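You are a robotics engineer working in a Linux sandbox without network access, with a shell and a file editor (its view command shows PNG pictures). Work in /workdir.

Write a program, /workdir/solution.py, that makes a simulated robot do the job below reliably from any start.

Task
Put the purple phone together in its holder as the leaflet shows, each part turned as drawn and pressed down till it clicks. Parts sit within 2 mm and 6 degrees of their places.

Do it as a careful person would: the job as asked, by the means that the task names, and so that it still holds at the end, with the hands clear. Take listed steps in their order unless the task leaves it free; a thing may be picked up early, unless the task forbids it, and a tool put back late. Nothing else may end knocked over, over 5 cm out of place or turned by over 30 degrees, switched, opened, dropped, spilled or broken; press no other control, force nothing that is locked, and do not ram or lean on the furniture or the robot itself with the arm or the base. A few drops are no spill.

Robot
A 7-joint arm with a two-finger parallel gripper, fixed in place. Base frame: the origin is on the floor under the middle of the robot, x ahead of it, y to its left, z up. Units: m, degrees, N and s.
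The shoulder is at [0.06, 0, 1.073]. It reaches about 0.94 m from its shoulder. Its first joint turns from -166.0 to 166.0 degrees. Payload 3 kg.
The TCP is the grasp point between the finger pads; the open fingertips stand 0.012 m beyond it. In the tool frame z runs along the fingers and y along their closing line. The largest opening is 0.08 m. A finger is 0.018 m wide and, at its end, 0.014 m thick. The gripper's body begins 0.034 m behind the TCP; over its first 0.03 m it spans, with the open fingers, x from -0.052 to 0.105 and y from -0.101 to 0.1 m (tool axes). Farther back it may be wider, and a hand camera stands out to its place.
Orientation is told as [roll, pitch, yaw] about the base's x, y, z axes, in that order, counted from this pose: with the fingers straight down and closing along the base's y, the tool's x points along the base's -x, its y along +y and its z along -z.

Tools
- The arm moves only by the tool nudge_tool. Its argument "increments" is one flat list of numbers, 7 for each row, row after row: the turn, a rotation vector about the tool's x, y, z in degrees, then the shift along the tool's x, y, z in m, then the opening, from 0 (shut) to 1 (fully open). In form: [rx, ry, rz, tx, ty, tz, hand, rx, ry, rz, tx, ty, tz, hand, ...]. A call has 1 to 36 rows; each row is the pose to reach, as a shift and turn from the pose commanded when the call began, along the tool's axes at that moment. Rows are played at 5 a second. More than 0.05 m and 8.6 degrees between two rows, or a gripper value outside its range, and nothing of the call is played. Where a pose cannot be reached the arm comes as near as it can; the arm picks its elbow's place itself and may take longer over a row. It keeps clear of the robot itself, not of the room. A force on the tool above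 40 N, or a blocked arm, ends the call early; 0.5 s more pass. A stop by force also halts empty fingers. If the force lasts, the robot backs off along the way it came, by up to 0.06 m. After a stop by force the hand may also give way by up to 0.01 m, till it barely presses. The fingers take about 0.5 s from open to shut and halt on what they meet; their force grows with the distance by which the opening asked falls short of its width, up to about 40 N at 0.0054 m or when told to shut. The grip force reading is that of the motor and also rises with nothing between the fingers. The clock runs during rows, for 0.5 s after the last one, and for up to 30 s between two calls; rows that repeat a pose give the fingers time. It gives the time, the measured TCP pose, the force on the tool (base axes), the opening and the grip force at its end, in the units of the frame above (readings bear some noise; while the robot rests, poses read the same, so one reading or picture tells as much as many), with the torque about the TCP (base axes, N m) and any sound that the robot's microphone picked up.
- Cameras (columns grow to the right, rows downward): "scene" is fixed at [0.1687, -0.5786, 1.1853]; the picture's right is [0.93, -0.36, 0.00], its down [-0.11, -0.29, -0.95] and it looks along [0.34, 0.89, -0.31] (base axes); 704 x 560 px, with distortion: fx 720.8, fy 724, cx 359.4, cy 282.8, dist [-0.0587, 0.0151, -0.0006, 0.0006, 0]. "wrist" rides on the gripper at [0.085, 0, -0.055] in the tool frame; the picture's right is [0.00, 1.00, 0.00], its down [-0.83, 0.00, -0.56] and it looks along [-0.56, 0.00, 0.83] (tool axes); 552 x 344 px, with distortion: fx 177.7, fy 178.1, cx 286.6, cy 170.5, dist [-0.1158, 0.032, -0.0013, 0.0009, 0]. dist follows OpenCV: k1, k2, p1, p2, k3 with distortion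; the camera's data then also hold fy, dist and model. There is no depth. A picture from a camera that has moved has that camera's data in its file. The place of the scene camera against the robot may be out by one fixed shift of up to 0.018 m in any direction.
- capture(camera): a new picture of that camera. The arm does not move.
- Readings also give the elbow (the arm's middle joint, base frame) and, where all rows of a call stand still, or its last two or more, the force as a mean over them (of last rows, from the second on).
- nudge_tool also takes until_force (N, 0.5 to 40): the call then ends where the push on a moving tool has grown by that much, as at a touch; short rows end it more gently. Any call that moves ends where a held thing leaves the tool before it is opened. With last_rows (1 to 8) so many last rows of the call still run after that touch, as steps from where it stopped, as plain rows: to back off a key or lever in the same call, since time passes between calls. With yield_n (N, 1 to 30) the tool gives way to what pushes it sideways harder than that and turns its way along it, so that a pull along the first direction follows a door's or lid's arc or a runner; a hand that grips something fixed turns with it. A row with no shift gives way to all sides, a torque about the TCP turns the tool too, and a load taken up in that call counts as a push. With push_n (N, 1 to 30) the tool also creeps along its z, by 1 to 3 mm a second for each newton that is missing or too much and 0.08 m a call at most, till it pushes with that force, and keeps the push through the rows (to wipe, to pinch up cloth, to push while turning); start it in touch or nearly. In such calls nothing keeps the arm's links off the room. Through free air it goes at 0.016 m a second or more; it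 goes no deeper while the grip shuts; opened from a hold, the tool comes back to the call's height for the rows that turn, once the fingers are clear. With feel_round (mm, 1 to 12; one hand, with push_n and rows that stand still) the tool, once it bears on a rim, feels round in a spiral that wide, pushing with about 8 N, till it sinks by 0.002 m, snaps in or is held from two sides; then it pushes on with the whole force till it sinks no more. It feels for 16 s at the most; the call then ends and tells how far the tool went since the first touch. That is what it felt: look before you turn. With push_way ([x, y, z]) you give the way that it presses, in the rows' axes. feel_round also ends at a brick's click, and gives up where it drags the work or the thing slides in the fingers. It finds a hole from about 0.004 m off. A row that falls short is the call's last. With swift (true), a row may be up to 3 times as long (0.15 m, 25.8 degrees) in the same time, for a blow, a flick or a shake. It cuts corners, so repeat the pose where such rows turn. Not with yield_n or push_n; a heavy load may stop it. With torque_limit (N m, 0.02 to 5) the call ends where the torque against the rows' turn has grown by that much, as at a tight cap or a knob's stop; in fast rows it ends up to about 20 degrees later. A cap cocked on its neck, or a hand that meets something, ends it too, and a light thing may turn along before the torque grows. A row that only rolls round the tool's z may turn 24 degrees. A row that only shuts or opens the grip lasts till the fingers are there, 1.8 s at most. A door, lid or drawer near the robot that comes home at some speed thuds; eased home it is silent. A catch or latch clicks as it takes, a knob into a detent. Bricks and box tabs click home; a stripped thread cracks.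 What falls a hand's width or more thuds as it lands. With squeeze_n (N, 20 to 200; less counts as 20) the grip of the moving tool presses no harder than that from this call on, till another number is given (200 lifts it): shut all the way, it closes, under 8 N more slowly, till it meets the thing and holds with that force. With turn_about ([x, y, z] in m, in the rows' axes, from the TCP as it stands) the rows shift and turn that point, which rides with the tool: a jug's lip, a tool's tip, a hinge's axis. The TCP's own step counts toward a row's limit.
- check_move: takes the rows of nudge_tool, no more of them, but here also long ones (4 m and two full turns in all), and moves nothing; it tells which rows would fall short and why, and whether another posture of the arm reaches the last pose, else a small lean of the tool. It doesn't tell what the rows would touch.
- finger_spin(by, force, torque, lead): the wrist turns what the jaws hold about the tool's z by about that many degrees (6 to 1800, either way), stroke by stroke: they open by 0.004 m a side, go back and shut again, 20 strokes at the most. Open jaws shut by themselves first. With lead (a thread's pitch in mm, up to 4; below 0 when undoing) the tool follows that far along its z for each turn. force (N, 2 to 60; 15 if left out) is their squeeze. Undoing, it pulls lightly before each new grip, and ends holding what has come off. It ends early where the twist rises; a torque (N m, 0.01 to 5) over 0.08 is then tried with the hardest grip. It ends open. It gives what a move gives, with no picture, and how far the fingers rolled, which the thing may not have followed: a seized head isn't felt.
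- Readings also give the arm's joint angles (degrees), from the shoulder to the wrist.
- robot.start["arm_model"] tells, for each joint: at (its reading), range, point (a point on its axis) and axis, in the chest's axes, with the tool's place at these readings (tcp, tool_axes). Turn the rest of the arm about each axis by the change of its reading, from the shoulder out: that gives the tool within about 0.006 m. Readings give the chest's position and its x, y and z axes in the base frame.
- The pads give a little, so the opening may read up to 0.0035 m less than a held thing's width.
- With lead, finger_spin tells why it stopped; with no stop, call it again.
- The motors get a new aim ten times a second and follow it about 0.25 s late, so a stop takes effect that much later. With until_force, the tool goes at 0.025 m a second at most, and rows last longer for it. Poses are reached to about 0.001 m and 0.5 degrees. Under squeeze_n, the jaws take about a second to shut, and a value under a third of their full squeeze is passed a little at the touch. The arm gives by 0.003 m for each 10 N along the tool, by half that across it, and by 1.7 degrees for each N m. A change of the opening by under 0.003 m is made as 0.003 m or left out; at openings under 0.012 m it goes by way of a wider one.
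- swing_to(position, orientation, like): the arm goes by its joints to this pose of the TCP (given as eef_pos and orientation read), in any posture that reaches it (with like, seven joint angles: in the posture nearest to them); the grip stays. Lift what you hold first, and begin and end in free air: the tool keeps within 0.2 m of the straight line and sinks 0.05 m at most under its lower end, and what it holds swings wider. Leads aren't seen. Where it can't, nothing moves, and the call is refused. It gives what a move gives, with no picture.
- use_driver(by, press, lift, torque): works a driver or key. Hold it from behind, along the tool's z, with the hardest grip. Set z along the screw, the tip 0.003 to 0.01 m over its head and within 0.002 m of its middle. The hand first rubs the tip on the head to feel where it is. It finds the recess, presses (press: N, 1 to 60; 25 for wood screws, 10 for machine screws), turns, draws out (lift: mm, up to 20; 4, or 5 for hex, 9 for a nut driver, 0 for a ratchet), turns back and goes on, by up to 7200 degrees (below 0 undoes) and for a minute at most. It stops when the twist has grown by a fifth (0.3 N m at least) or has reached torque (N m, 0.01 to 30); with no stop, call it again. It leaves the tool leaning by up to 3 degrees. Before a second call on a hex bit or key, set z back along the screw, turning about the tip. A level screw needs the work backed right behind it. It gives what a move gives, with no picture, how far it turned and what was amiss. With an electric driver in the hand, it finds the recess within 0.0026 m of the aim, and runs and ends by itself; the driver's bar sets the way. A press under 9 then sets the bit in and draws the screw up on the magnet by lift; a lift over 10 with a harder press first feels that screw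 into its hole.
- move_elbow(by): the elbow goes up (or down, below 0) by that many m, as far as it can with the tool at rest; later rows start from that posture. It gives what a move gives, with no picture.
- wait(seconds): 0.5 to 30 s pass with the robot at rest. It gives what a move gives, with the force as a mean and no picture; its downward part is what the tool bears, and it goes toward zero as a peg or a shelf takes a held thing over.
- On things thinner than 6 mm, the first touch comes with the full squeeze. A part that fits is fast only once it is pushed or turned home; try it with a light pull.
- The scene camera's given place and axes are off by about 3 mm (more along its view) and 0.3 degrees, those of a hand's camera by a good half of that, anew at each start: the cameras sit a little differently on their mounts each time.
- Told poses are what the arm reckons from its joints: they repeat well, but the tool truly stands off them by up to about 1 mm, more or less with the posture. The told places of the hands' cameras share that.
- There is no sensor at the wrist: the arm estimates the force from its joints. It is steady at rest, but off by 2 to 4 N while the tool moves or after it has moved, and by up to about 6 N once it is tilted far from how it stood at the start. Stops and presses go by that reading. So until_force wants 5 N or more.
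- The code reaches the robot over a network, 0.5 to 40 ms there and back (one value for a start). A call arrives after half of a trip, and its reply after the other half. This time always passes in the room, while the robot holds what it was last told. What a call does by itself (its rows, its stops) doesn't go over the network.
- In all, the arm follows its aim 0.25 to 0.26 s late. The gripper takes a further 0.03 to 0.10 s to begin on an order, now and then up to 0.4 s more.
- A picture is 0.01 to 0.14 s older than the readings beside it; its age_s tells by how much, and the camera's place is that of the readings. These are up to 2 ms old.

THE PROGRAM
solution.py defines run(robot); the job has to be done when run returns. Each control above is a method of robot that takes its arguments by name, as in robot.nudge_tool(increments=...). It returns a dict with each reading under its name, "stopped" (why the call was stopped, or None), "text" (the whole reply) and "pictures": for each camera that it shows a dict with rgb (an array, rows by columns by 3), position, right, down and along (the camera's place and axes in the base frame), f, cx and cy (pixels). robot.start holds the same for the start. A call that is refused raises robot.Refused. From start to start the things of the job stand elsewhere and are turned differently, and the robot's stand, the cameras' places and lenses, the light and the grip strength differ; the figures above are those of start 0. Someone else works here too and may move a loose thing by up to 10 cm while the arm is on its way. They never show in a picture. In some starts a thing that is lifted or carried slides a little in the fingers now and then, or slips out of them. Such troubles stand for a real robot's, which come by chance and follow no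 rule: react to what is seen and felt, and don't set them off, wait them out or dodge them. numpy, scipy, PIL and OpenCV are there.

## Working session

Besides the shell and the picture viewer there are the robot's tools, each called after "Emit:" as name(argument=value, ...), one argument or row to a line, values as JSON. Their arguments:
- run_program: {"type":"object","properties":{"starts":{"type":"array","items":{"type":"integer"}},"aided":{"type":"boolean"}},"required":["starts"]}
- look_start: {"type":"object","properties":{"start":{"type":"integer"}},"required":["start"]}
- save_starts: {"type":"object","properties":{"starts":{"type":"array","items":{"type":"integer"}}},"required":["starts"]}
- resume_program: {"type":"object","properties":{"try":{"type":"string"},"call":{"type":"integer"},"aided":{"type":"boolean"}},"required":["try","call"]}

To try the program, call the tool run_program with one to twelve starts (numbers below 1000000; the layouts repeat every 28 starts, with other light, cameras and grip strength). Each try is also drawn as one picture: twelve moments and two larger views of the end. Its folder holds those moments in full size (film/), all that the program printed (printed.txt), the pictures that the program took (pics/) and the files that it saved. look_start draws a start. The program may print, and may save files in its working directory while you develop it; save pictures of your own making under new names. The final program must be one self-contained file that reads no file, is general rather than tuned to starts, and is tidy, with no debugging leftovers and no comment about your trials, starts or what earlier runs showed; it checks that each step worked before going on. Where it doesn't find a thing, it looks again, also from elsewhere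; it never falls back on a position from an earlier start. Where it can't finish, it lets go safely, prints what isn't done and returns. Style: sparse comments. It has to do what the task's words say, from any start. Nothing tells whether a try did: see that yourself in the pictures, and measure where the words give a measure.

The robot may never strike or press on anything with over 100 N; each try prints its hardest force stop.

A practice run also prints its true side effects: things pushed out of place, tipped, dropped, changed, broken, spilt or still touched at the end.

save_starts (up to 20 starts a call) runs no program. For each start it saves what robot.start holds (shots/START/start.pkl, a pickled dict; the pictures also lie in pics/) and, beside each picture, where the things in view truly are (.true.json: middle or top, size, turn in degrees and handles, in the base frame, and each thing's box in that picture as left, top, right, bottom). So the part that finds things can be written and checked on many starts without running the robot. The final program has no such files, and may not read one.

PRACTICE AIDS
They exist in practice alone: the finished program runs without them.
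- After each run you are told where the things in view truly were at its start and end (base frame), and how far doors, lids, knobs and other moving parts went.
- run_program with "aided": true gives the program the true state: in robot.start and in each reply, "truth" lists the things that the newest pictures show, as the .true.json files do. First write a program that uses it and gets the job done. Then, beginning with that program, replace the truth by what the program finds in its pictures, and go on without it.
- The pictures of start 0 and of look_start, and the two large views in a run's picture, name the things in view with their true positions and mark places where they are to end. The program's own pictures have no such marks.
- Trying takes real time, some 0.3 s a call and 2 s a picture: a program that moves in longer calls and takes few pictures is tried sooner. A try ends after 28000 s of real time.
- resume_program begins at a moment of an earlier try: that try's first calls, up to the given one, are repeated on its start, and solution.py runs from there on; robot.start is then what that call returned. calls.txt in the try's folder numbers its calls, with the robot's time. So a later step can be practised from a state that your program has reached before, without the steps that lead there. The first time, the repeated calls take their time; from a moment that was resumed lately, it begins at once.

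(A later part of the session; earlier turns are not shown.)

```bash
cd /workdir; cat src/p1*; cat src/p2*
```

```text
"""Puts the purple phone together in its holder. Lengths are in mm, angles in degrees, poses are 4x4 matrices."""
from dataclasses import dataclass, replace
from itertools import product

import cv2
import numpy as np
from scipy.spatial.transform import Rotation


# ---------------------------------------------------------------- geometry

def twist(values):
    pose = np.eye(4)
    pose[:3, :3] = Rotation.from_rotvec(values[3:6], degrees=True).as_matrix()
    pose[:3, 3] = values[:3]
    return pose


def untwist(pose):
    return np.r_[pose[:3, 3], Rotation.from_matrix(pose[:3, :3]).as_rotvec(degrees=True)]


def frame(x=0.0, y=0.0, z=0.0, yaw=0.0):
    return twist([x, y, z, 0, 0, yaw])


def at_height(pose, z):
    return frame(z=z - pose[2, 3]) @ pose


def inv(pose):
    return np.linalg.inv(pose)


def apply(pose, points):
    return np.asarray(points, float) @ pose[:3, :3].T + pose[:3, 3]


def yaw_of(pose):
    return np.degrees(np.arctan2(-pose[0, 1], pose[1, 1]))


def tilt_of(pose):
    return np.degrees(np.arccos(np.clip(pose[2, 2], -1, 1)))


def levelled(pose):
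    return frame(*pose[:3, 3], yaw_of(pose))


def wrap(angle, period=360.0):
    return (angle + period / 2) % period - period / 2


def apart(a, b):
    return np.hypot(*(a[:2, 3] - b[:2, 3]))


# ---------------------------------------------------------------- the kit
# A shape is a list of rounded boxes (x, y, length, width, radius, foot, top, colour), lowest first.

def slab(length, width, radius, top, colour, x=0, y=0, foot=0):
    return x, y, length, width, radius, foot, top, colour


def mark(x, y, length, width, z, colour, radius=0.2):
    return x, y, length, width, radius, z, z, colour


def disc(x, y, diameter, z, colour):
    return mark(x, y, diameter, diameter, z, colour, diameter / 2)


def camera_module(size, colour):
    return [slab(size, size, 0.6, 3, "black"), mark(0, 0, size - 0.3, size - 0.3, 3, colour),
            slab(0.78 * size, 0.78 * size, 0.39 * size, 3.6, "lens", foot=3), disc(0, 0, 0.56 * size, 3.7, "glass")]


def shield(length, width, holes):
    return [slab(length, width, 0.6, 2.15, "steel")] + [disc(x, y, 1, 2.15, "black") for x, y in holes]


def fence(x, y, length, width):
    return [slab(length - 2.5, 0.9, 0.1, 2.6, "tin", x, y + side * width / 2, 1.3) for side in (-1, 1)] + \
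        [slab(0.9, width - 2.5, 0.1, 2.6, "tin", x + side * length / 2, y, 1.3) for side in (-1, 1)]


def card_reader(x, width):
    return [slab(13, width, 0.3, 2.8, "chip", x, -21, 1.3)] + \
        [mark(x + i * 3.5, -21 + j * 2, 2.3, 1.3, 2.8, "gold") for i in (-1, 0, 1) for j in (-1, 1)]


CORNERS = [(i, j) for i in (-1, 1) for j in (-1, 1)]
SCREWS = [disc(93 * i, 43 * j, size, -6.85, colour) for size, colour in ((7.8, "silver"), (3.3, "black"))
          for i, j in CORNERS]
HOLDER = [slab(202.5, 102.5, 6, -7.8, "slate", foot=-13.8), disc(-84.5, 0, 12, -7.8, "red"),
          mark(0, -45.7, 55, 5, -7.8, "tin"), *SCREWS, slab(126, 50, 2, 0, "chip", foot=-7.8),
          *[slab(22, 6, 0.3, 3.1, "steel", 59.1 * i, 36.4 * j, -7.8) for i, j in CORNERS],
          *[slab(6, 22, 0.3, 3.1, "steel", 73.3 * i, 22 * j, -7.8) for i, j in CORNERS]]
CHASSIS_MARKS = [mark(-43, 15.85, 16, 20, 1.85, "yellow", 0.5), mark(9, 8.85, 72, 34, 1.85, "black"),
                 mark(-6, -21.1, 32, 8, 1.85, "pink", 1)]
BOARD_MARKS = [mark(-39, 17, 10.5, 12.5, 1.4, "chip"), mark(-11, -21, 23.5, 5.4, 1.4, "chip"),
               mark(-39, -3, 8, 8, 1.4, "black"), mark(-39, -19, 10, 10, 1.4, "black"),
               mark(-39, -3, 5.5, 5.5, 1.4, "gold"), mark(-39, -19, 5.5, 5.5, 1.4, "gold"),
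               mark(47.5, -21.1, 2.7, 8.1, 1.4, "gold"), *card_reader(15.5, 10), *card_reader(34, 9),
               *fence(-39, 17, 18.6, 20.6), *fence(-39, -3, 11.6, 11.6), *fence(-39, -19, 13.6, 13.6),
               *fence(-11, -21, 31.6, 13.6)]
SHAPES = {
    "chassis": [slab(140, 66, 9, 3.6, "silver"), *CHASSIS_MARKS, mark(-61.5, 15.7, 8.6, 7.6, 2, "grey"),
                mark(-61.5, 0, 6.6, 12.6, 2, "grey"), mark(-61.5, -16, 7.6, 7.6, 2, "grey"),
                disc(57.5, 23.6, 7.6, 2, "grey"), mark(57.9, 8.2, 13.6, 14.6, 2, "grey"),
                mark(57.5, -14.8, 13.6, 24.2, 2, "grey")],
    "port board": [slab(15, 25.5, 0.5, 1.3, "olive"), mark(0, 0, 14.9, 25.4, 1.3, "green"),
                   mark(-4, -6.3, 2.7, 8.2, 1.5, "gold"), slab(7, 8.8, 0.8, 4.3, "steel", 4, 6.2, 1.3)],
    "logic board": [slab(22, 58, 0.5, 1.3, "teal", x=-39), slab(100, 16, 0.5, 1.3, "teal", y=-21), *BOARD_MARKS],
    "headphone module": [slab(10, 9, 1, 4, "white"), mark(3.15, 0, 2.5, 6.9, 4, "orange")],
    "ear speaker": [slab(7.9, 13.9, 1.5, 3.9, "black"), mark(0, 0, 4.6, 10.5, 4, "steel", 2.2)],
    "selfie camera": camera_module(8.9, "blue"),
    "coin motor": [slab(9, 9, 4.5, 4, "steel"), disc(0, 0, 6.4, 4.1, "red")],
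    "speaker block": [slab(14.9, 15.9, 2, 4.9, "black"), mark(0, 0, 10.1, 12.1, 5, "copper", 3),
                      mark(0, 0, 5.9, 7.9, 5, "chip", 1.8)],
    "square shield": shield(17, 19, [(5 * i, 4.75 * j) for i in (-1, 0, 1) for j in (-1, 1)]),
    "zoom camera": camera_module(9.9, "brass"),
    "wide camera": camera_module(12, "steel"),
    "memory card": [slab(15, 11, 0.8, 0.7, "red"), mark(-5, 0, 4, 9.6, 0.7, "white")],
    "micro sim": [slab(15, 12, 0.8, 0.7, "yellow"), mark(-4.9, 0, 3.5, 10.1, 0.7, "navy")],
    "long shield": shield(30, 12, [(4.6 * (i - 2.5), 3 * j) for i in range(6) for j in (-1, 1)]),
    "link board": [slab(15, 11, 0.5, 2.3, "black"), mark(0, 0, 14.8, 10.7, 2.3, "steel"),
                   mark(0, 0, 6.3, 10.4, 2.3, "orange")],
    "pouch battery": [slab(75.6, 37.6, 1.5, 4, "black"), mark(-32, 0, 9.8, 34.4, 4, "yellow", 1),
                      mark(5.1, 0, 62.4, 34.4, 4, "white", 1)],
    "antenna cover": [slab(7.6, 2.2, 0.3, 4.5, "grey", y=-24), slab(7.6, 2.2, 0.3, 4.5, "grey", y=24),
                      slab(7.6, 50, 0.6, 5.7, "tin", foot=4.5),
                      *[mark(x * s, y * s, length, width, 5.7, "brass") for s in (-1, 1)
                        for x, y, length, width in ((0, 20.9, 5.2, 1.3), (2, 14.5, 1.3, 14), (-2, 12, 1.3, 19))]],
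    "charging coil": [slab(75.6, 37.6, 0.5, 0.85, "black"), mark(-26.9, 0, 20.4, 12.5, 0.9, "orange"),
                      disc(5.1, 0, 35.1, 0.9, "copper"), disc(5.1, 0, 12.7, 0.9, "black")],
    "back shell": [slab(140.2, 66.1, 9, 5.2, "purple"), mark(28, 0, 29, 4, 5.2, "lilac"),
                   disc(-43, -3, 9.4, 4.9, "mat"), disc(-43, -19, 9.4, 4.9, "mat")],
    "camera bezel": [slab(17, 33, 3.5, 2.1, "steel"), mark(0, 0, 16.2, 32.3, 2.1, "black", 3),
                     *[disc(0, y, size, 2.1, colour) for size, colour in ((11.2, "silver"), (9, "black"), (4.4, "navy"))
                       for y in (-8, 8)]],
}
```

```bash
cd /workdir; cat src/p3*; cat src/p4*
```

```text
PALETTE = dict(
    silver=(94, 93, 84), yellow=(153, 121, 19), black=(28, 28, 27), pink=(122, 81, 63), grey=(46, 47, 41),
    green=(21, 65, 38), gold=(120, 95, 40), steel=(95, 95, 92), teal=(16, 46, 54), chip=(30, 31, 30),
    tin=(63, 71, 70), white=(149, 148, 140), orange=(143, 81, 21), blue=(40, 64, 92), lens=(29, 30, 29),
    glass=(36, 37, 38), red=(127, 39, 35), copper=(89, 60, 37), brass=(105, 84, 51), navy=(37, 37, 44),
    purple=(52, 34, 68), lilac=(82, 68, 92), slate=(33, 37, 41), mat=(1, 85, 120), table=(105, 121, 105),
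    olive=(44, 63, 51))


@dataclass(frozen=True)
class Part:
    """The phone's frame has its origin on the holder's pad and the holder's arrow at -x; a part's lies on its foot."""

    name: str
    mat: str
    rest: tuple     # x, y and turn of its labelled post on the mat
    seat: tuple     # x, y and z in the phone, once it is home
    grip: tuple     # x, y and z of the fingertips in the part's frame, and the hand's heading
    width: float    # between the fingers
    floor: float    # z in the phone above which the fingertips clear its neighbours
    press: tuple    # x, y and z in the phone of the spot to press, once it is home
    tumbled: list = None     # its shape while it does not lie right side up
    face: tuple = (0, 0, 1)  # the way that its top then points

    @property
    def shape(self):
        return self.tumbled or SHAPES[self.name]

    @property
    def body(self):
        return max(self.shape, key=lambda layer: layer[2] * layer[3])

    @property
    def size(self):
        return radius_of(self.shape)

    @property
    def is_card(self):
        return self.name in ("memory card", "micro sim")

    def lying_at(self, pose):
        """The part and its pose, told anew with the side that is down as its foot."""
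        turns = [twist([0, 0, 0, *angles, 0]) for angles in ((0, 0), (0, 180), (90, 0), (-90, 0), (0, 90), (0, -90))]
        turn, solids = min(turns, key=lambda turn: tilt_of(pose @ inv(turn))), []
        if turn is turns[0]:
            return self, pose
        for x, y, length, width, radius, foot, top, colour in self.shape:
            ends = apply(turn, [(x - length / 2, y - width / 2, foot), (x + length / 2, y + width / 2, top)]).round(3)
            solids += [(ends.min(0), ends.max(0), radius if turn is turns[1] else 0.3, colour)] * (top > foot)
        base = min(low[2] for low, *_ in solids)
        shape = [(*(low + high)[:2] / 2, *(high - low)[:2], radius, low[2] - base, high[2] - base, colour)
                 for low, high, radius, colour in sorted(solids, key=lambda solid: solid[1][2])]
        return replace(self, tumbled=shape, face=tuple(turn[:3, 2])), pose @ inv(turn) @ frame(z=base)

    @property
    def footprint(self):
        """Points that cover the part's underside."""
        return np.array([(x + i * (a / 2 + 0.5), y + j * (b / 2 + 0.5), 0) for x, y, a, b, *_ in self.shape
                         for i in np.linspace(-1, 1, 2 + int(a / 5)) for j in np.linspace(-1, 1, 2 + int(b / 5))])


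STEPS = [
    Part("chassis", "large", (0, -94, 0), (0, 0, 0), (0, 0, -3, 180), 66, -5, (9, 8.85, 2.4)),
    Part("port board", "small", (-81, 46, 0), (57.5, -14.8, 2.3), (2.5, 0, -2.3, 180), 25.5, 4.6, (60, -14.7, 6.6)),
    Part("logic board", "large", (0, 0, 0), (-4, 0, 2.4), (2, -21, -2.3, 180), 16, 4.6, (-8, -21, 5.3)),
    Part("headphone module", "small", (81, 46, 0), (-61.5, 15.75, 2.4), (0, 0, -1.5, 90), 10, 5.9, (-61.5, 17, 6.5)),
    Part("ear speaker", "small", (27, 46, 0), (-61.5, 0, 2.4), (0, 0, -1.5, 90), 8, 5.9, (-61.5, 0, 6.5)),
    Part("selfie camera", "small", (-27, 46, 0), (-61.5, -16, 2.4), (0, 0, -2, 90), 9, 5.9, (-61.5, -18, 6.7)),
    Part("coin motor", "small", (-27, -4, 0), (57.5, 23.6, 2.3), (2.5, 0, -1.5, 180), 9, 5.3, (60, 24, 6.3)),
    Part("speaker block", "small", (-81, -4, 0), (57.9, 8.3, 2.4), (2, 0, -0.5, 180), 16, 7.2, (59, 8.3, 7.3)),
    Part("square shield", "small", (-81, -56, 0), (-43, 17, 4.5), (0, 0, -2, 180), 19, 5.9, (-43, 18, 6.6)),
    Part("zoom camera", "small", (81, -4, 0), (-43, -3, 4.5), (0, 0, -2, 180), 10, 7.2, (-43, -3, 8.6)),
    Part("wide camera", "small", (27, -4, 0), (-43, -19, 4.5), (0, -3, -2, 90), 12, 7.2, (-43, -21, 8.4)),
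    Part("memory card", "small", (81, -56, 0), (30, -21, 5.3), (-3.5, 0, -2.4, 180), 11, 6.9, (30, -27, 6.4)),
    Part("micro sim", "small", (27, -56, 0), (11.5, -21, 5.3), (0, 0, -2.4, 180), 12, 6.9, (11.5, -21, 6.4)),
    Part("long shield", "small", (-27, -56, 0), (-15, -21, 4), (6, 0, -2, 180), 12, 5.9, (-15, -27, 6.5)),
    Part("link board", "small", (-81, -108, 0), (48.5, -21, 3.9), (0, -3, -1.8, 90), 15, 7, (52, -24, 6.2)),
    Part("pouch battery", "small", (-54, 108, 0), (9, 8.85, 2.5), (0, 0, -1.5, 180), 38, 7.1, (9, 8.85, 6.8)),
    Part("antenna cover", "small", (-27, -108, -90), (-61.5, 0, 2.4), (0, 0, 1, 180), 50, 4.6, (-61.5, 0, 8)),
    Part("charging coil", "small", (54, 108, 0), (9, 8.85, 7), (0, 0, -2.8, 180), 38, 7.4, (9, 8.85, 7.9)),
    Part("back shell", "large", (0, 96, 0), (0, 0, 4.3), (0, 0, -1, 180), 66, -5, (0, 0, 9.5)),
    Part("camera bezel", "small", (27, -108, 90), (-43, -11, 9.5), (0, 0, -2, 90), 17, 10.5, (-43, -11, 11.6)),
]
MATS = {"small": slab(222, 288, 7, -8, "mat", foot=-11), "large": slab(178, 288, 7, -8, "mat", foot=-11)}
BAY_GUIDES = [slab(9, 9, 0, 7.7, "silver", 9 + 35 * i, 8.85 + 16 * j) for i, j in CORNERS]
POST_TOP, TABLE = -2.8, -13.8
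BENCH_GUESS = 754.0


def shifted(shape, x, y, turn=0, z=0):
    """A shape moved by x, y, z after a turn by a multiple of 90 degrees."""
    pose, across = frame(x, y, 0, turn), round(turn / 90) % 2
    return [(*apply(pose, [cx, cy, 0])[:2], *((b, a) if across else (a, b)), radius, foot + z, top + z, colour)
            for cx, cy, a, b, radius, foot, top, colour in shape]


def laid_mat(name, parts):
    return [MATS[name]] + [layer for part in parts if part.mat == name for layer in shifted(part.shape, *part.rest)]


def post_under(part):
    layers = [layer for layer in part.shape if layer[5] == 0 or layer is part.body]
    return [slab(a - inset, b - inset, 0, foot, "mat", x, y, -8) for x, y, a, b, _, foot, *_ in layers
            if (inset := max(min(a, b) / 4, 2.5)) < min(a, b)]


# ---------------------------------------------------------------- seeing

FINGER = [(12, 9, 15), (-8, 10, 20), (-20, 11, 31), (-34, 11, 33)]  # z, half width, thickness


class View:
    """One picture with its lens and its camera's pose; `clear` is 0 where the hand hides the room."""

    known_rays = {}

    def __init__(self, picture, mount=np.eye(4)):
        self.rgb = picture["rgb"].astype(np.float32)
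        self.size = np.array(self.rgb.shape[1::-1])
        u, _, vt = np.linalg.svd(np.array([picture[k] for k in ("right", "down", "along")], float).T)
        self.pose = frame(*np.array(picture["position"]) * 1000)
        self.pose[:3, :3] = u @ vt
        self.pose = self.pose @ mount
        self.focal = np.array([picture["f"], picture.get("fy", picture["f"])], float)
        self.centre = np.array([picture["cx"], picture["cy"]], float)
        self.dist = np.array(picture.get("dist", np.zeros(5)), float)
        self.clear = np.ones(self.rgb.shape[:2], np.float32)

    def hide_hand(self, tool, opening):
        seen = inv(self.pose) @ tool
        for side in (-1, 1):
            corners = [(i * half, side * (opening / 2 + j * thickness), z)
                       for z, half, thickness in FINGER for i in (-1, 1) for j in (0, 1)]
            cv2.fillConvexPoly(self.clear, cv2.convexHull(np.int32(np.round(self.pixels(apply(seen, corners))))), 0)
        self.clear[int(self.pixels(apply(seen, [0, 0, -27]))[1]):] = 0

    @property
    def rays(self):
        key = (*self.focal, *self.centre, *self.dist)
        if key not in self.known_rays:
            grid = np.stack(np.meshgrid(*map(np.arange, self.size)), -1).astype(float)
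            lens = np.array([[self.focal[0], 0, self.centre[0]], [0, self.focal[1], self.centre[1]], [0, 0, 1]])
            flat = cv2.undistortPointsIter(grid.reshape(-1, 1, 2), lens, self.dist, None, None, (3, 60, 1e-7))
            self.known_rays[key] = np.float32(np.dstack([flat.reshape(grid.shape), np.ones(grid.shape[:2])]))
        return self.known_rays[key]

    @property
    def trusted(self):
        """1 where the room is seen well: away from the hand and from the picture's far corners and rim."""
        within = self.clear * (np.linalg.norm(self.rays, axis=2) < K['fov'])
        return cv2.erode(within, np.ones((5, 5)), borderValue=0)

    def pixels(self, points):
        """Pixels of points given in the camera's frame."""
        depth = np.maximum(points[..., 2], 1.0)
        x, y = (np.clip(points[..., i] / depth, -3, 3) for i in (0, 1))
        k1, k2, p1, p2, k3 = self.dist
        r2 = x * x + y * y
        gain = 1 + r2 * (k1 + r2 * (k2 + r2 * k3))
        bent = [x * gain + 2 * p1 * x * y + p2 * (r2 + 2 * x * x), y * gain + p1 * (r2 + 2 * y * y) + 2 * p2 * x * y]
        return np.stack(bent, -1) * self.focal + self.centre

    def boxes(self, seen, shape, margin):
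        """Pixel bounds of each layer of a shape whose pose in the camera's frame is `seen`."""
        corners = [[(x + i * a / 2, y + j * b / 2, z) for i in (-1, 0, 1) for j in (-1, 0, 1) for z in (foot, top)]
                   for x, y, a, b, _, foot, top, _ in shape]
        uv = self.pixels(apply(seen, corners))
        return np.clip(np.c_[uv.min(1) - margin, uv.max(1) + margin + 1], 0, np.tile(self.size, 2)).astype(int)

    def from_above(self, plane, ticks):
        """The picture laid out on a grid in the plane z = 0 of a pose, and where the camera sees that plane."""
        uv = np.float32(self.pixels(apply(inv(self.pose) @ plane, flat_grid(ticks))))
        return cv2.remap(self.rgb, uv, None, cv2.INTER_LINEAR), cv2.remap(self.clear, uv, None, cv2.INTER_LINEAR) > 0.99


def flat_grid(ticks):
    return np.dstack([*np.meshgrid(ticks, ticks), np.zeros((len(ticks), len(ticks)))])


def blur(image, sigma):
    return cv2.GaussianBlur(image, (0, 0), sigma).reshape(image.shape)


def outline_distance(px, py, layer):
    x, y, length, width, radius = map(float, layer[:5])
    qx, qy = np.abs(px - x) - (length / 2 - radius), np.abs(py - y) - (width / 2 - radius)
    return np.hypot(np.maximum(qx, 0), np.maximum(qy, 0)) + np.minimum(np.maximum(qx, qy), 0) - radius


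def radius_of(shape):
    return max(np.hypot(abs(x) + length / 2, abs(y) + width / 2) for x, y, length, width, *_ in shape)


def tones(rgb):
    """Colours on a scale on which hue counts for more than brightness, which varies with shadow and gloss."""
    levels = 200 * np.log((rgb + 25) / 90)
    return levels - 0.7 * levels.mean(-1, keepdims=True)


def likeness(photo, seen, plan, counts):
    """Correlation of the plan with the photo at each shift, over the pixels that are seen and that count."""
    def sums(image, kernel):
        return cv2.matchTemplate(image, kernel, cv2.TM_CCORR)

    photo, plan = tones(photo) * seen[..., None], tones(plan) * counts[..., None]
    area = np.maximum(sums(seen, counts), 1)
    photo_sum = np.dstack([sums(channel, counts) for channel in cv2.split(photo)])
    plan_sum = np.dstack([sums(seen, channel) for channel in cv2.split(plan)])
    shared = sums(photo, plan) - (photo_sum * plan_sum).sum(2) / area
    photo_spread = sums((photo ** 2).sum(2), counts) - (photo_sum ** 2).sum(2) / area
    plan_spread = sums(seen, (plan ** 2).sum(2)) - (plan_sum ** 2).sum(2) / area
    scores = shared / np.sqrt((np.abs(photo_spread) + 20 * area) * (np.abs(plan_spread) + 20 * area))
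    return scores * np.minimum(area / (0.7 * counts.sum() + 1), 1)


def search(views, shape, around, within, turns, ground, step, avoid=()):
    """The pose in the plane of `around` at which the shape's plan best fits the views, and its score.

    With no `ground` colour to surround the plan, only the pattern on its face counts.
    """
    margin = 3 * step + 1 if ground else -1.2
    half = int((radius_of(shape) + abs(margin)) / step) + 1
    span = int(within / step) + 1
    grid = flat_grid(np.arange(-half, half + 1) * step)
    plan, nearest = np.float32(grid * 0 + PALETTE[ground or shape[0][7]]), np.inf
    for layer in shape:
        distance = outline_distance(grid[..., 0], grid[..., 1], layer)
        plan += np.float32(np.clip(0.5 - distance / step, 0, 1))[..., None] * (np.float32(PALETTE[layer[7]]) - plan)
        nearest = np.minimum(nearest, distance)
    plan, counts = blur(plan, 1.0), np.float32(nearest < margin)
    photos = [view.from_above(around @ frame(z=shape[0][6]), np.arange(-half - span, half + span + 1) * step)
              for view in views]
    places = apply(around, flat_grid(np.arange(-span, span + 1) * step))
    allowed = np.linalg.norm(places - around[:3, 3], axis=2) <= within
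    for other, radius in avoid:
        allowed &= np.linalg.norm(places[..., :2] - other[:2, 3], axis=2) > radius
    best = around, 0.0
    for turn in turns:
        spin = cv2.getRotationMatrix2D((half, half), -float(turn), 1)
        turned, mask = (cv2.warpAffine(image, spin, counts.shape) for image in (plan, counts))
        scores = [likeness(photo, np.float32(seen), turned, np.float32(mask > 0.99)) for photo, seen in photos]
        scores = np.mean(scores, axis=0) * allowed - 0.0002 * abs(turn)
        row, column = np.unravel_index(scores.argmax(), scores.shape)
        if scores[row, column] > best[1]:
            best = around @ frame((column - span) * step, (row - span) * step, 0, turn), float(scores[row, column])
    return best


def between_mats(view, step=5):
    """The likeliest rough pose of a dark plate that has a blue mat at either end, and its score."""
    def share(mask, length, width, x=0, y=0):
        return np.roll(cv2.blur(np.float32(mask), (length // step, width // step)), (-y // step, -x // step), (0, 1))

    ticks, found = np.arange(-850, 851, step), []
    for turn in range(-150, 61, 5):
        plane = frame(0, 0, BENCH_GUESS, turn)
        photo, seen = view.from_above(plane, ticks)
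        blue = photo[..., 2] > 1.5 * photo[..., 0] + 25
        dark = seen & ~blue & (photo.max(2) < 0.55 * np.median(view.rgb))
        scores = share(dark, 200, 100) * (1 - share(dark, 200, 40, y=-75)) * (ticks[:, None] > 300)
        scores *= (0.1 + share(blue, 100, 220, 215, -30)) * (0.1 + share(blue, 100, 220, -215, -30))
        row, column = np.unravel_index(scores.argmax(), scores.shape)
        found.append((plane @ frame(ticks[column], ticks[row]), scores.max()))
    return max(found, key=lambda guess: guess[1])


def coverage(distance):
    return np.clip(0.5 - distance / (np.hypot(*np.gradient(distance)) + 1e-6), 0, 1)


class Match:
    """Compares a shape with one view by their edges; the colours of its faces are taken from the view."""

    def __init__(self, view, shape, seen, scale):
        self.view, self.shape, self.scale = view, shape, scale
        boxes = view.boxes(seen, shape, 8 + 3 * scale)
< truncated lines 277-297 >
... np.clip(self.view.boxes(seen, self.shape, 2), np.tile(self.low, 2), np.tile(self.high, 2))
        for layer, (u0, v0, u1, v1) in zip(self.shape, boxes - np.tile(self.low, 2)):
            if u1 - u0 < 2 or v1 - v0 < 2:
                continue
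            at, (foot, top, name) = np.s_[v0:v1, u0:u1], layer[5:]
            cuts = [outline_distance(*(eye[i] + slant[at][..., i] * (eye[2] - z) for i in (0, 1)), layer)
                    for z in np.linspace(top, foot, 1 + min(int(np.ceil(top - foot)), 5), dtype=np.float32)]
            for face, distance in [(name + " side", np.min(cuts, 0))] * int(top > foot) + [(name, cuts[0])]:
                image[at] += coverage(distance)[..., None] * (colours[self.names.index(face)] - image[at])
        return blur(image, 0.9)

    def draw(self, seen, colours):
        return self.edges(self.paint(seen, colours))

    def explain(self, values):
        """Face colours that come nearest to the given weighted pixel values."""
        basis = self.basis * self.trust
        return np.linalg.solve(basis.T @ basis + 0.02 * np.eye(len(self.names)), basis.T @ values)

    def compare(self, seen):
        basis = self.draw(seen, np.eye(len(self.names), dtype=np.float32))
        self.band = np.abs(basis).max(2) > 0.01
        self.basis, data = basis[self.band], self.data[self.band]
        self.trust = np.ones((len(data), 1), np.float32)
        for _ in range(2):
            self.colours = np.float32(self.explain(data * self.trust))
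            self.drawn = self.basis @ self.colours
            miss = np.linalg.norm(data - self.drawn, axis=1, keepdims=True)
            self.noise = max(np.median(miss), 1.0) if len(miss) else 1.0
            self.trust = (1 + (miss / (2.5 * self.noise)) ** 2) ** -0.5
        self.score = float(((data ** 2).sum() - (miss ** 2).sum()) / ((data ** 2).sum() + 1e-6))
        return ((data - self.drawn) * self.trust / self.noise).ravel()

    def change(self, seen):
        """How the drawing differs at a nearby pose, less what other colours would explain."""
        step = (self.draw(seen, self.colours)[self.band] - self.drawn) * self.trust
        return ((step - (self.basis * self.trust) @ self.explain(step)) / self.noise).ravel()


def fit(views, shape, seen_by, spread, scales=(2.0, 0.7)):
    """The parameters for which seen_by(view, parameters) lays the shape onto each view, and the worst view's score.

    `spread` tells how far each parameter is expected to lie from zero.
    """
    spread = np.asarray(spread, float)
    free, values, matches = np.flatnonzero(spread), np.zeros(len(spread)), []
    for scale in scales:
        matches = [match for view in views if (match := Match(view, shape, seen_by(view, values), scale)).usable]
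        for _ in range(8 if matches else 0):
            residual = np.concatenate([match.compare(seen_by(match.view, values)) for match in matches])
            slopes = np.array([np.concatenate([match.change(seen_by(match.view, values + nudge)) for match in matches])
                               for nudge in 0.05 * np.eye(len(values))[free]]) / 0.05
            prior = ((3 + 3 * scale) / spread[free]) ** 2
            step = np.linalg.solve(slopes @ slopes.T + np.diag(prior), slopes @ residual - prior * values[free])
            largest = np.abs(step).max()
            values[free] += step * (0.5 + scale) / max(largest, 0.5 + scale)
            if largest < 0.05 * scale:
                break
    return values, min((match.score for match in matches), default=0.0)


def refine(views, shape, pose, spread, scales=(2.0, 0.7)):
    values, score = fit(views, shape, lambda view, p: inv(view.pose) @ pose @ twist(p), spread, scales)
    return pose @ twist(values), score


class Relief:
    """The height of the room on a grid of millimetres, from shapes that lie level at their poses."""

    def __init__(self, things, table):
        self.table, self.grid = table, np.full((2400, 2400), table, np.float32)
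        layers = [(pose[2, 3] + top, apply(pose, [(x + i * a / 2, y + i * j * b / 2, 0) for i, j in CORNERS]))
                  for pose, shape in things for x, y, a, b, _, _, top, _ in shape]
        for top, corners in sorted(layers, key=lambda layer: layer[0]):
            cv2.fillConvexPoly(self.grid, np.int32(np.round(corners[:, :2])) + 1200, float(top))

    def under(self, points):
        cells = np.int32(np.clip(points[..., :2] + 1200.5, 0, 2399))
        return self.grid[cells[..., 1], cells[..., 0]]

    def clearance(self, points):
        return (points[..., 2] - self.under(points)).min()

    def meets(self, eye, rays):
        """Where rays that go down from a point first meet the room."""
        slant = rays / np.maximum(-rays[..., 2:], 0.01)
        drop = np.full(rays.shape[:-1], eye[2] - self.table, np.float32)
        for z in self.table + np.arange(1.5, 26, 1.5):
            drop[self.under(eye + slant * np.float32(eye[2] - z)) > z - 0.75] = eye[2] - z
        return eye + slant * drop[..., None]


# ---------------------------------------------------------------- seeing a stray part

def cells(length, pitch):
    count = int(np.ceil(length / pitch))
    return length * ((np.arange(count) + 0.5) / count - 0.5), length / count


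def patches(layer, marks, pitch):
    """Small patches that cover one layer: each with its middle, its normal scaled by its area, and its colour."""
    x, y, length, width, radius, foot, top, colour = layer
    (us, du), (vs, dv), (ws, dw) = (cells(side, pitch) for side in (length, width, top - foot))
    for spot in product(x + us, y + vs):
        if outline_distance(*spot, layer) < 0:
            painted = [mark[7] for mark in marks if abs(mark[6] - top) < 2 and outline_distance(*spot, mark) < 0]
            yield (*spot, top), (0, 0, du * dv), (colour, *painted)[-1]
            yield (*spot, foot), (0, 0, -du * dv), colour
    rim = [((u, side * width / 2), du) for u in us for side in (-1, 1)]
    rim += [((side * length / 2, v), dv) for v in vs for side in (-1, 1)]
    core = np.array([length, width]) / 2 - radius
    for (spot, span), w in product(rim, ws):
        inner = np.clip(spot, -core, core)
        out = (spot - inner) / np.linalg.norm(spot - inner)
        yield (*(inner + radius * out + (x, y)), (foot + top) / 2 + w), (*out * span * dw, 0), colour


class Skin:
    """The patches that make up the outside of a shape, round its middle."""

    def __init__(self, shape):
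        self.size = radius_of(shape)
        solids, marks = ([layer for layer in shape if (layer[6] > layer[5]) == solid] for solid in (True, False))
        points, normals, colours = map(np.array, zip(*[
            patch for layer in solids for patch in patches(layer, marks, max(self.size ** 0.8 / 4.5, 1.2))]))
        x, y, z = (points + 0.05 * normals / np.linalg.norm(normals, axis=1, keepdims=True)).T
        shown = np.all([(outline_distance(x, y, layer) > 0) | (z < layer[5]) | (z > layer[6]) for layer in solids], 0)
        self.middle = (points.min(0) + points.max(0)) / 2
        self.points, self.normals = np.float32(points[shown] - self.middle), np.float32(normals[shown])
        self.names, self.colours = np.unique(colours[shown], return_inverse=True)
        self.mean_outline = np.linalg.norm(self.normals, axis=1).sum() / 4


def misfit(rgb, low, high, dimmest, brightest):
    """How far colours are from a range of colours that may be lit more or less brightly; hue counts most."""
    low, high = np.float32(low), np.float32(high)
    light = np.clip(2 * rgb.sum(-1) / ((low + high).sum(-1) + 1), dimmest, brightest)[..., None]
    r, g, b = np.moveaxis(np.log((rgb + K['off']) / (np.clip(rgb, low * light, high * light) + K['off'])), -1, 0) * (K['off'] + 70) / 95
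    return (K['rb'] * (r - b)) ** 2 + (82 * (r + b - 2 * g)) ** 2 + (K['wb'] * (r + g + b)) ** 2


class Witness:
    """How much better each of a skin's colours explains the pixels round a spot than the room as it was, -1 to 1."""

    def __init__(self, view, skin, spot, reach, room, earlier, exposure):
        self.view = view
        u0, v0, u1, v1 = view.boxes(inv(view.pose) @ spot, [slab(2 * reach, 2 * reach, 0, 20, "", foot=-10)], 2)[0]
        self.evidence = np.zeros((len(skin.names), *view.clear.shape), np.float32)
        self.ground = np.zeros((*view.clear.shape, 3), np.float32)
        if min(u1 - u0, v1 - v0) < 2:
            return
        area = np.s_[v0:v1, u0:u1]
        photo = blur(view.rgb[area], 0.7) / exposure
        rays = np.float32(view.rays[area] @ view.pose[:3, :3].T)
        self.ground[area] = ground = room.meets(np.float32(view.pose[:3, 3]), rays)
        height = ground[..., 2] - room.table
        mat, table = (misfit(photo, PALETTE[name], PALETTE[name], dimmest, 1.25) for name, dimmest in
                      (("mat", 0.4), ("table", K['gd'])))
        old, known = np.where(cv2.erode(height, np.ones((7, 7))) < 1, np.minimum(mat, table), mat), height < 5
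        for before in earlier:
            same = np.linalg.norm((before.pose - view.pose)[:3, 3]) < 3
            slack, window, light = (K['mix'], 3, (0.9, 1.07)) if same else (1, K['nb'], (K['dk'], K['lt']))
            uv = np.float32(before.pixels(np.float32(apply(inv(before.pose), ground))))
            image = blur(before.rgb, K['bb']) / exposure
            spans = [extreme(image, np.ones((window, window))) - image for extreme in (cv2.erode, cv2.dilate)]
            bounds = [cv2.remap(image + slack * (span - span.clip(-K['db'], K['db'])), uv, None, cv2.INTER_LINEAR) for span in spans]
            seen = cv2.remap(before.trusted, uv, None, cv2.INTER_LINEAR) > 0.99
            old, known = np.where(seen, np.minimum(old, misfit(photo, *bounds, *light)), old), known | seen
        new = np.array([misfit(photo, PALETTE[name], PALETTE[name], K['pd'], K['pl']) for name in skin.names])
        new = np.minimum(new, np.minimum(new.min(0), K['odd']) + K['any'] * old + 50) + K['bias']
        counts = view.trusted[area] * known * (rays[..., 2] < -0.25)
        self.evidence[:, v0:v1, u0:u1] = (old - new) / (old + new + K['eps']) * counts

    def support(self, skin, turns, places, points):
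        """The evidence summed over the outline of the skin, for each of many poses."""
        back = np.float32(inv(self.view.pose))
        pixels = self.view.pixels(points @ back[:3, :3].T + back[:3, 3])
        u, v = np.moveaxis(np.int32(np.clip(pixels + 0.5, 0, self.view.size - 1)), -1, 0)
        towards = np.float32(self.view.pose[:3, 3] - places)
        towards /= np.linalg.norm(towards, axis=1, keepdims=True)
        facing = np.maximum(np.einsum("nij,ni->nj", turns, towards) @ skin.normals.T, 0)
        return (facing * self.evidence[skin.colours, v, u]).sum(1) / skin.mean_outline

    def peaks(self, size):
        """The places that look most like the part, each with how much."""
        sigma = 1 + size / 5
        strength = blur(np.maximum(self.evidence.max(0), 0), sigma)
        tops = (strength == cv2.dilate(strength, np.ones((int(5 * sigma),) * 2))) & (strength > 0.08)
        return [(frame(*place), amount) for place, amount in zip(self.ground[tops], strength[tops])]


class Swarm:
    """Finds the pose of a skin, in any attitude, that the witnesses support best and that rests on the relief."""

    quarter_turns = Rotation.create_group("O")
    bearings = np.float32([np.cos(np.arange(6) * np.pi / 3), np.sin(np.arange(6) * np.pi / 3)])

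    def __init__(self, skin, witnesses, relief, dice):
        self.skin, self.witnesses, self.relief, self.dice = skin, witnesses, relief, dice

    def laid_out(self, turns, places):
        return self.skin.points @ np.float32(turns.as_matrix().transpose(0, 2, 1)) + np.float32(places)[:, None]

    def score(self, turns, places):
        points, matrices = self.laid_out(turns, places), np.float32(turns.as_matrix())
        support = [witness.support(self.skin, matrices, places, points) for witness in self.witnesses]
        gaps = points[..., 2] - self.relief.under(points)
        buried = gaps < -2
        gaps[buried] = 6
        outwards = (points - places[:, None])[..., :2] @ self.bearings
        highest = np.where(outwards > 0, gaps[..., None], 6).min(1).max(1)  # no side of the middle may hang in the air
        unsteady = K['tip'] * (highest - gaps.min(1)) + K['fl'] * np.maximum(gaps.min(1) - 1, 0)
        return np.mean(support, axis=0) - K['bury'] * buried.mean(1) - unsteady

    def climb(self, turns, places, keep, tries, steps):
        """Keeps the best poses and improves each by random steps; gives them best first."""
        best = np.argsort(-self.score(turns, places))[:keep]
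        for step in steps:
            parents = np.repeat(best, tries)
            jumps = self.dice.normal(0, step, (len(parents), 6)) * (self.dice.random((len(parents), 6)) < 0.6)
            jumps[::tries] = 0
            turns = Rotation.from_rotvec(jumps[:, 3:] * 1.8 / self.skin.size) * turns[parents]
            places = places[parents] + jumps[:, :3]
            scores = self.score(turns, places)
            best = scores.reshape(-1, tries).argmax(1) + np.arange(0, len(parents), tries)
        best = best[np.argsort(-scores[best])]
        return turns[best], places[best]

    def search(self, spot, reach, count):
        """The best pose within reach of a spot; a large part stays face up and near the spot's heading."""
        tumbles, stride, dice = self.skin.size < 30, 1.2 + self.skin.size / 12, self.dice
        leans = dice.normal(0, 20 if tumbles else 8, (count, 3)) * [1, 1, 0] * (dice.random((count, 1)) < 0.4)
        spins = (yaw_of(spot) + dice.uniform(-45, 45, (count, 1))) * [0, 0, 1]
        turns = Rotation.from_rotvec(leans, degrees=True) * Rotation.from_rotvec(spins, degrees=True)
        if tumbles:
            turns = turns * self.quarter_turns[dice.integers(24, size=count)]
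        places = spot[:3, 3] + dice.normal(0, reach / 2, (count, 3))
        points = self.laid_out(turns, places)
        places[:, 2] += np.quantile(self.relief.under(points) - points[..., 2], 0.95, axis=1)
        turns, places = self.climb(turns, places, count // 80, 12, stride * np.geomspace(1, 0.4, 7))
        if tumbles:
            which, quarter = np.divmod(np.arange(3 * 24), 24)
            turns, places = self.climb(turns[which] * self.quarter_turns[quarter], places[which], count // 140, 12,
                                       stride * np.geomspace(0.6, 0.25, 5))
        turns, places = self.climb(turns, places, count // 600, 40, np.geomspace(0.4 * stride, 0.12, 10))
        return twist([*places[0], *turns[0].as_rotvec(degrees=True)]) @ frame(*-self.skin.middle)

    def rate(self, pose):
        return float(self.score(Rotation.from_matrix(pose[None, :3, :3]), apply(pose, [self.skin.middle]))[0])
K=dict(ws=.5,wf=.6,bb=.9,db=4,off=45,tip=.05,odd=250,fov=2.0,rb=100,wb=40,nb=5,mix=.4,dk=.75,lt=1.2,pd=.65,pl=1.2,gd=.6,any=.6,bias=20,eps=60,bury=.7,fl=.035)  #D
```

```bash
cd /workdir; cat src/p5*; cat src/dev_tail.py; cat build.sh
```

```text
# ---------------------------------------------------------------- the arm

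SHOULDER = np.array([60.0, 0.0, 1073.0])
REACH, FULL_REACH = 695.0, 712.0  # from the shoulder to the wrist, at ease and at most
TIP = frame(z=12)
CAMERA_OFFSET = 85.0
STIFFNESS = 2.1  # N for each mm that the hand is held back


class Trouble(Exception):
    """A step did not work."""


def hand_at(x, y, z, heading, pitch=0.0):
    """The tool's pose with the fingertips at x, y, z; the camera trails the heading."""
    return frame(x, y, z, heading) @ twist([0, 0, 0, 0, 180 + pitch, 0]) @ inv(TIP)


def camera_over(x, y, z, heading):
    return frame(x, y, z, heading) @ hand_at(CAMERA_OFFSET, 0, 0, 0)


def lowest_tip(tool):
    return apply(tool @ TIP, [(-9, 0, 0), (9, 0, 0)])[:, 2].min()


def sole_points(opening, margin):
    """Points in the tool's frame that cover the ends of both fingers, and a margin round them."""
    across = np.linspace(opening / 2 - 1, opening / 2 + 14.5 + margin, 9)
    return np.array([(x, side * y, 12) for x in np.linspace(-9 - margin, 9 + margin, 11) for y in across
                     for side in (-1, 1)])


def stretch(tool):
    """How far the arm's wrist is from its shoulder."""
    out = apply(tool, [0, 0, -207]) - SHOULDER
    across = out - (out @ tool[:3, 2]) * tool[:3, 2]
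    return np.linalg.norm(out - 88 * across / np.linalg.norm(across))


def outward(tool):
    direction = tool[:2, 3] - SHOULDER[:2]
    return direction / np.linalg.norm(direction)


def azimuth(tool):
    return np.degrees(np.arctan2(*outward(tool)[::-1]))


def within_reach(tool, reach=REACH):
    while stretch(tool) > reach:
        tool = frame(*-5 * outward(tool)) @ tool
    return tool


def winding(tool):
    """How far the arm's last joint is from the middle of its range."""
    return wrap(azimuth(tool) - yaw_of(tool) + 45)


def path(start, end, pace):
    turn = azimuth(end) - azimuth(start) - winding(end) + winding(start)
    lean = untwist(frame(yaw=-turn) @ end @ inv(start))[3:]
    shift = end[:3, 3] - start[:3, 3]
    count = int(max(np.linalg.norm(shift) / pace, (abs(turn) + np.linalg.norm(lean)) / 8)) + 1
    poses = []
    for share in np.arange(1, count + 1) / count:
        pose = frame(yaw=turn * share) @ twist([0, 0, 0, *lean * share]) @ start
        pose[:3, 3] = start[:3, 3] + shift * share
        poses.append(within_reach(pose, max(REACH, stretch(start), stretch(end)) + 1))
    return poses


class Arm:
    """Moves to absolute poses by keeping track of the pose last commanded."""

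    def __init__(self, robot):
        self.robot, self.dice, self.clicked = robot, np.random.default_rng(0), False
        self.read(robot.start)
        self.aim, self.gap = self.pose, min(self.width, 80.0)
        self.last_shut = self.pose  # where the fingers last held or pressed something

    def read(self, reply):
        self.pose = frame(*np.array(reply["eef_pos"]) * 1000)
        self.pose[:3, :3] = Rotation.from_euler("xyz", reply["orientation"], degrees=True).as_matrix() * [-1, 1, -1]
        self.width = reply["gripper_width"] * 1000
        self.push = reply.get("mean force", reply["force"])[2]
        self.clicked |= any(sound in str(reply.get("heard")) for sound in ("snap", "click"))
        self.stopped = reply.get("stopped")
        self.reply = reply  #D
        if self.stopped or reply.get("heard") or "reach" in reply["text"]: log("   >>", self.stopped and self.stopped[:60], reply.get("heard"), [l[-60:] for l in reply["text"].split("\n") if "reach" in l], reply["force"], reply["joint angles"])  #D

    def play(self, poses, touching=False, **options):
        """Plays one row for each pose; a stop is a trouble unless a touch is expected."""
        rows = [untwist(inv(self.aim) @ pose) for pose in poses]
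        increments = [float(value) for row in rows for value in (*row[3:], *row[:3] / 1000, self.gap / 80)]
        self.read(self.robot.nudge_tool(increments=increments, **options))
        if self.gap == 0:
            self.last_shut = self.pose
        lag = untwist(inv(poses[-1]) @ self.pose)
        if self.stopped:
            self.aim = self.pose
        else:
            self.aim = poses[-1] @ twist(lag * (0 if touching else 0.3 if np.abs(lag).max() < 1.5 else 1))
        if self.stopped and not touching:
            raise Trouble(self.stopped)

    def move(self, *stops, pace=35.0, rest=1, **options):
        poses = [pose for start, end in zip((self.aim, *stops), stops) for pose in path(start, end, pace)]
        if len(poses) + rest > 36:
            self.play(poses[:30], **options)
            poses = path(self.aim, stops[-1], pace)[:36 - rest]
        self.play(poses + poses[-1:] * rest, **options)

    def settle(self, target, tolerance, radius=0.0):
        """The joints come to rest in coarse steps, so the aim is varied a little till the fingertips land well."""
        aim = target
        for attempt in range(12):
            self.move(aim, pace=10, rest=2)
            error = (self.pose @ TIP - target @ TIP)[:3, 3] * [1, 1, 0.5]
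            miss = np.linalg.norm([*error, 0.6 * radius * np.radians(wrap(yaw_of(self.pose) - yaw_of(target)))])
            if miss < tolerance * (1 + 0.08 * attempt) or error[2] > 0.6:
                break
            aim = target @ TIP @ twist(self.dice.normal(0, [0.05, 0.05, 0.15, 0.12, 0.12, 0.06])) @ inv(TIP)
        log("   settle", attempt + 1, untwist(inv(target) @ self.pose), self.push)  #D
        if apart(self.pose, target) > 3:
            raise Trouble("the hand did not reach its place")

    def feel_down(self, lowest, step=0.7, force=2.7):
        """Lowers the fingertips till they bear on something or are at the height `lowest`.

        The force reading drifts, so the amount by which the hand is held back counts as much.
        """
        self.play([self.aim] * 2)
        slack = self.push
        while self.push - slack + STIFFNESS * (self.pose - self.aim)[2, 3] < 2 * force and not self.stopped:
            if max(lowest_tip(self.aim), lowest_tip(self.pose) - 0.5) < lowest:
                return False
            self.play([frame(z=-step) @ self.aim] * 3, touching=True)
        return True

    def bear_down(self, spot, firmest, wary):
        """Presses in growing steps till a click; tells whether it left off because the thing gave way without one.

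        A thing that lies loose at the bottom of its pocket may kick back if it is pressed further.
        """
        self.move(frame(z=3.5) @ spot, pace=10, rest=3, touching=True)
        slack, force, depth, lag = self.push, 0.0, -1.8, 0.0
        trace = []  #D
        while not self.clicked and depth < 20:
            depth += 0.5 + 0.13 * max(force - 2, 0)
            self.play([frame(*-0.2 * max(depth, 0) * outward(spot), -depth) @ spot] * 3, touching=True)
            force, proud = self.push - slack, lowest_tip(self.pose) - lowest_tip(spot)
            trace.append("%.1f/%.0f" % (proud, force))  #D
            if self.stopped or wary and lag > 0.8 and proud + depth < lag - 0.1:
                log("  press" if self.clicked else "  gave", self.clicked, " ".join(trace))  #D
                return not self.clicked
            lag = proud + depth
            if min(force, 1.5 * STIFFNESS * lag) > min(firmest, 10 if proud > 2.4 else firmest):
                break
        log("  press", self.clicked, " ".join(trace))  #D
        return False

    def set_fingers(self, gap, squeeze=20):
        self.gap = float(np.clip(gap, 0, 80))
        self.play([self.aim], touching=True, squeeze_n=squeeze)

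    def stroke(self, *gaps):
        increments = [float(value) for gap in gaps for value in (0, 0, 0, 0, 0, 0, gap / 80)]
        self.read(self.robot.nudge_tool(increments=increments, squeeze_n=200))
        self.gap = gaps[-1]
        return self.width - self.gap

    def trim_fingers(self, gap):
        """The jaws move in whole millimetres from where they stand; long quick strokes give them a new fraction."""
        for attempt, strokes in enumerate([[]] + [[80], [30, 5], [80, 80]] * 12):
            first = wrap(self.stroke(*strokes, gap + 3), 1)
            if abs(first) < 0.3:
                second = self.stroke(gap)
                if abs(second) < 0.45 and abs(first + second) / 2 < 0.08 + 0.003 * attempt:
                    break
        else:
            self.stroke(gap)
        self.gap = self.width


import pickle, time, sys
np.set_printoptions(precision=2, suppress=True, linewidth=200)
LOG = open('log.txt', 'w'); T0 = time.time(); TRUTH = {}; INJECT = {}
def log(*a): print(f"{time.time()-T0:4.0f}", *[round(float(x), 2) if isinstance(x, (float, np.floating)) else x for x in a], flush=True, file=LOG)
def xyz(T): return np.r_[T[:3, 3], yaw_of(T)]
def keep(job, picture):
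    tag = job.left[0].name + " " + sys._getframe(2).f_code.co_qualname.replace("Job.", "").split(".")[0] if job.left else "end"
    with open("pics.pkl", "ab") as f: pickle.dump(dict(tag=tag, pic=picture, tool=job.arm.pose, width=job.arm.width, mount=job.mount, phone=job.phone, mats=dict(job.mats), truth=TRUTH.get("now"), t=time.time()-T0), f)
def truth(job, part, pose):
    t = [t for t in TRUTH.get("now") or [] if t["name"].endswith(part.name)]
    return "T<%.1f %.1f %.1f y%.0f t%d>" % (*apply(inv(levelled(pose)), np.array(t[0]["centre"]) * 1000), wrap(t[0]["yaw"] - yaw_of(pose)), t[0]["tilt"]) if t else "T<>"
class Spy:
    def __init__(s, r): s.r = r; s.start = r.start; s.Refused = r.Refused
    def __getattr__(s, k):
        def call(**kw):
            share = INJECT.pop("drop", None) if k == "nudge_tool" else None
            if share is not None:
                rows = np.reshape(kw["increments"], (-1, 7)); n = int(share * (len(rows) - 1))
                rows[n:, 6] = min((INJECT["width"] + 4) / 80, 1); kw["increments"] = [float(x) for x in rows[:n + 3].ravel()]
            o = getattr(s.r, k)(**kw)
            if share is not None: o = dict(o, stopped="INJECTED: the held thing left the tool")
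            t = o.get("truth"); TRUTH["now"] = t["things"] if isinstance(t, dict) and "things" in t else t
            return o
        return call
_run = run
def run(robot):
    try: _run(Spy(robot))
    except Exception:
        import traceback; log("  CRASH", traceback.format_exc()[-900:]); print("CRASH"); raise SystemExit(1)
#!/bin/bash
cd /workdir
if [ "$1" = final ]; then cat src/p[0-9]*.py | grep -v '#D$' | sed -E 's/, tag=("[^"]*"|part\.name \+ "[^"]*")//; s/\(self, tag=""\)/(self)/' > solution.py
else cat src/p[0-9]*.py src/dev_tail.py $2 > solution.py; fi
python3 -m py_compile solution.py
```

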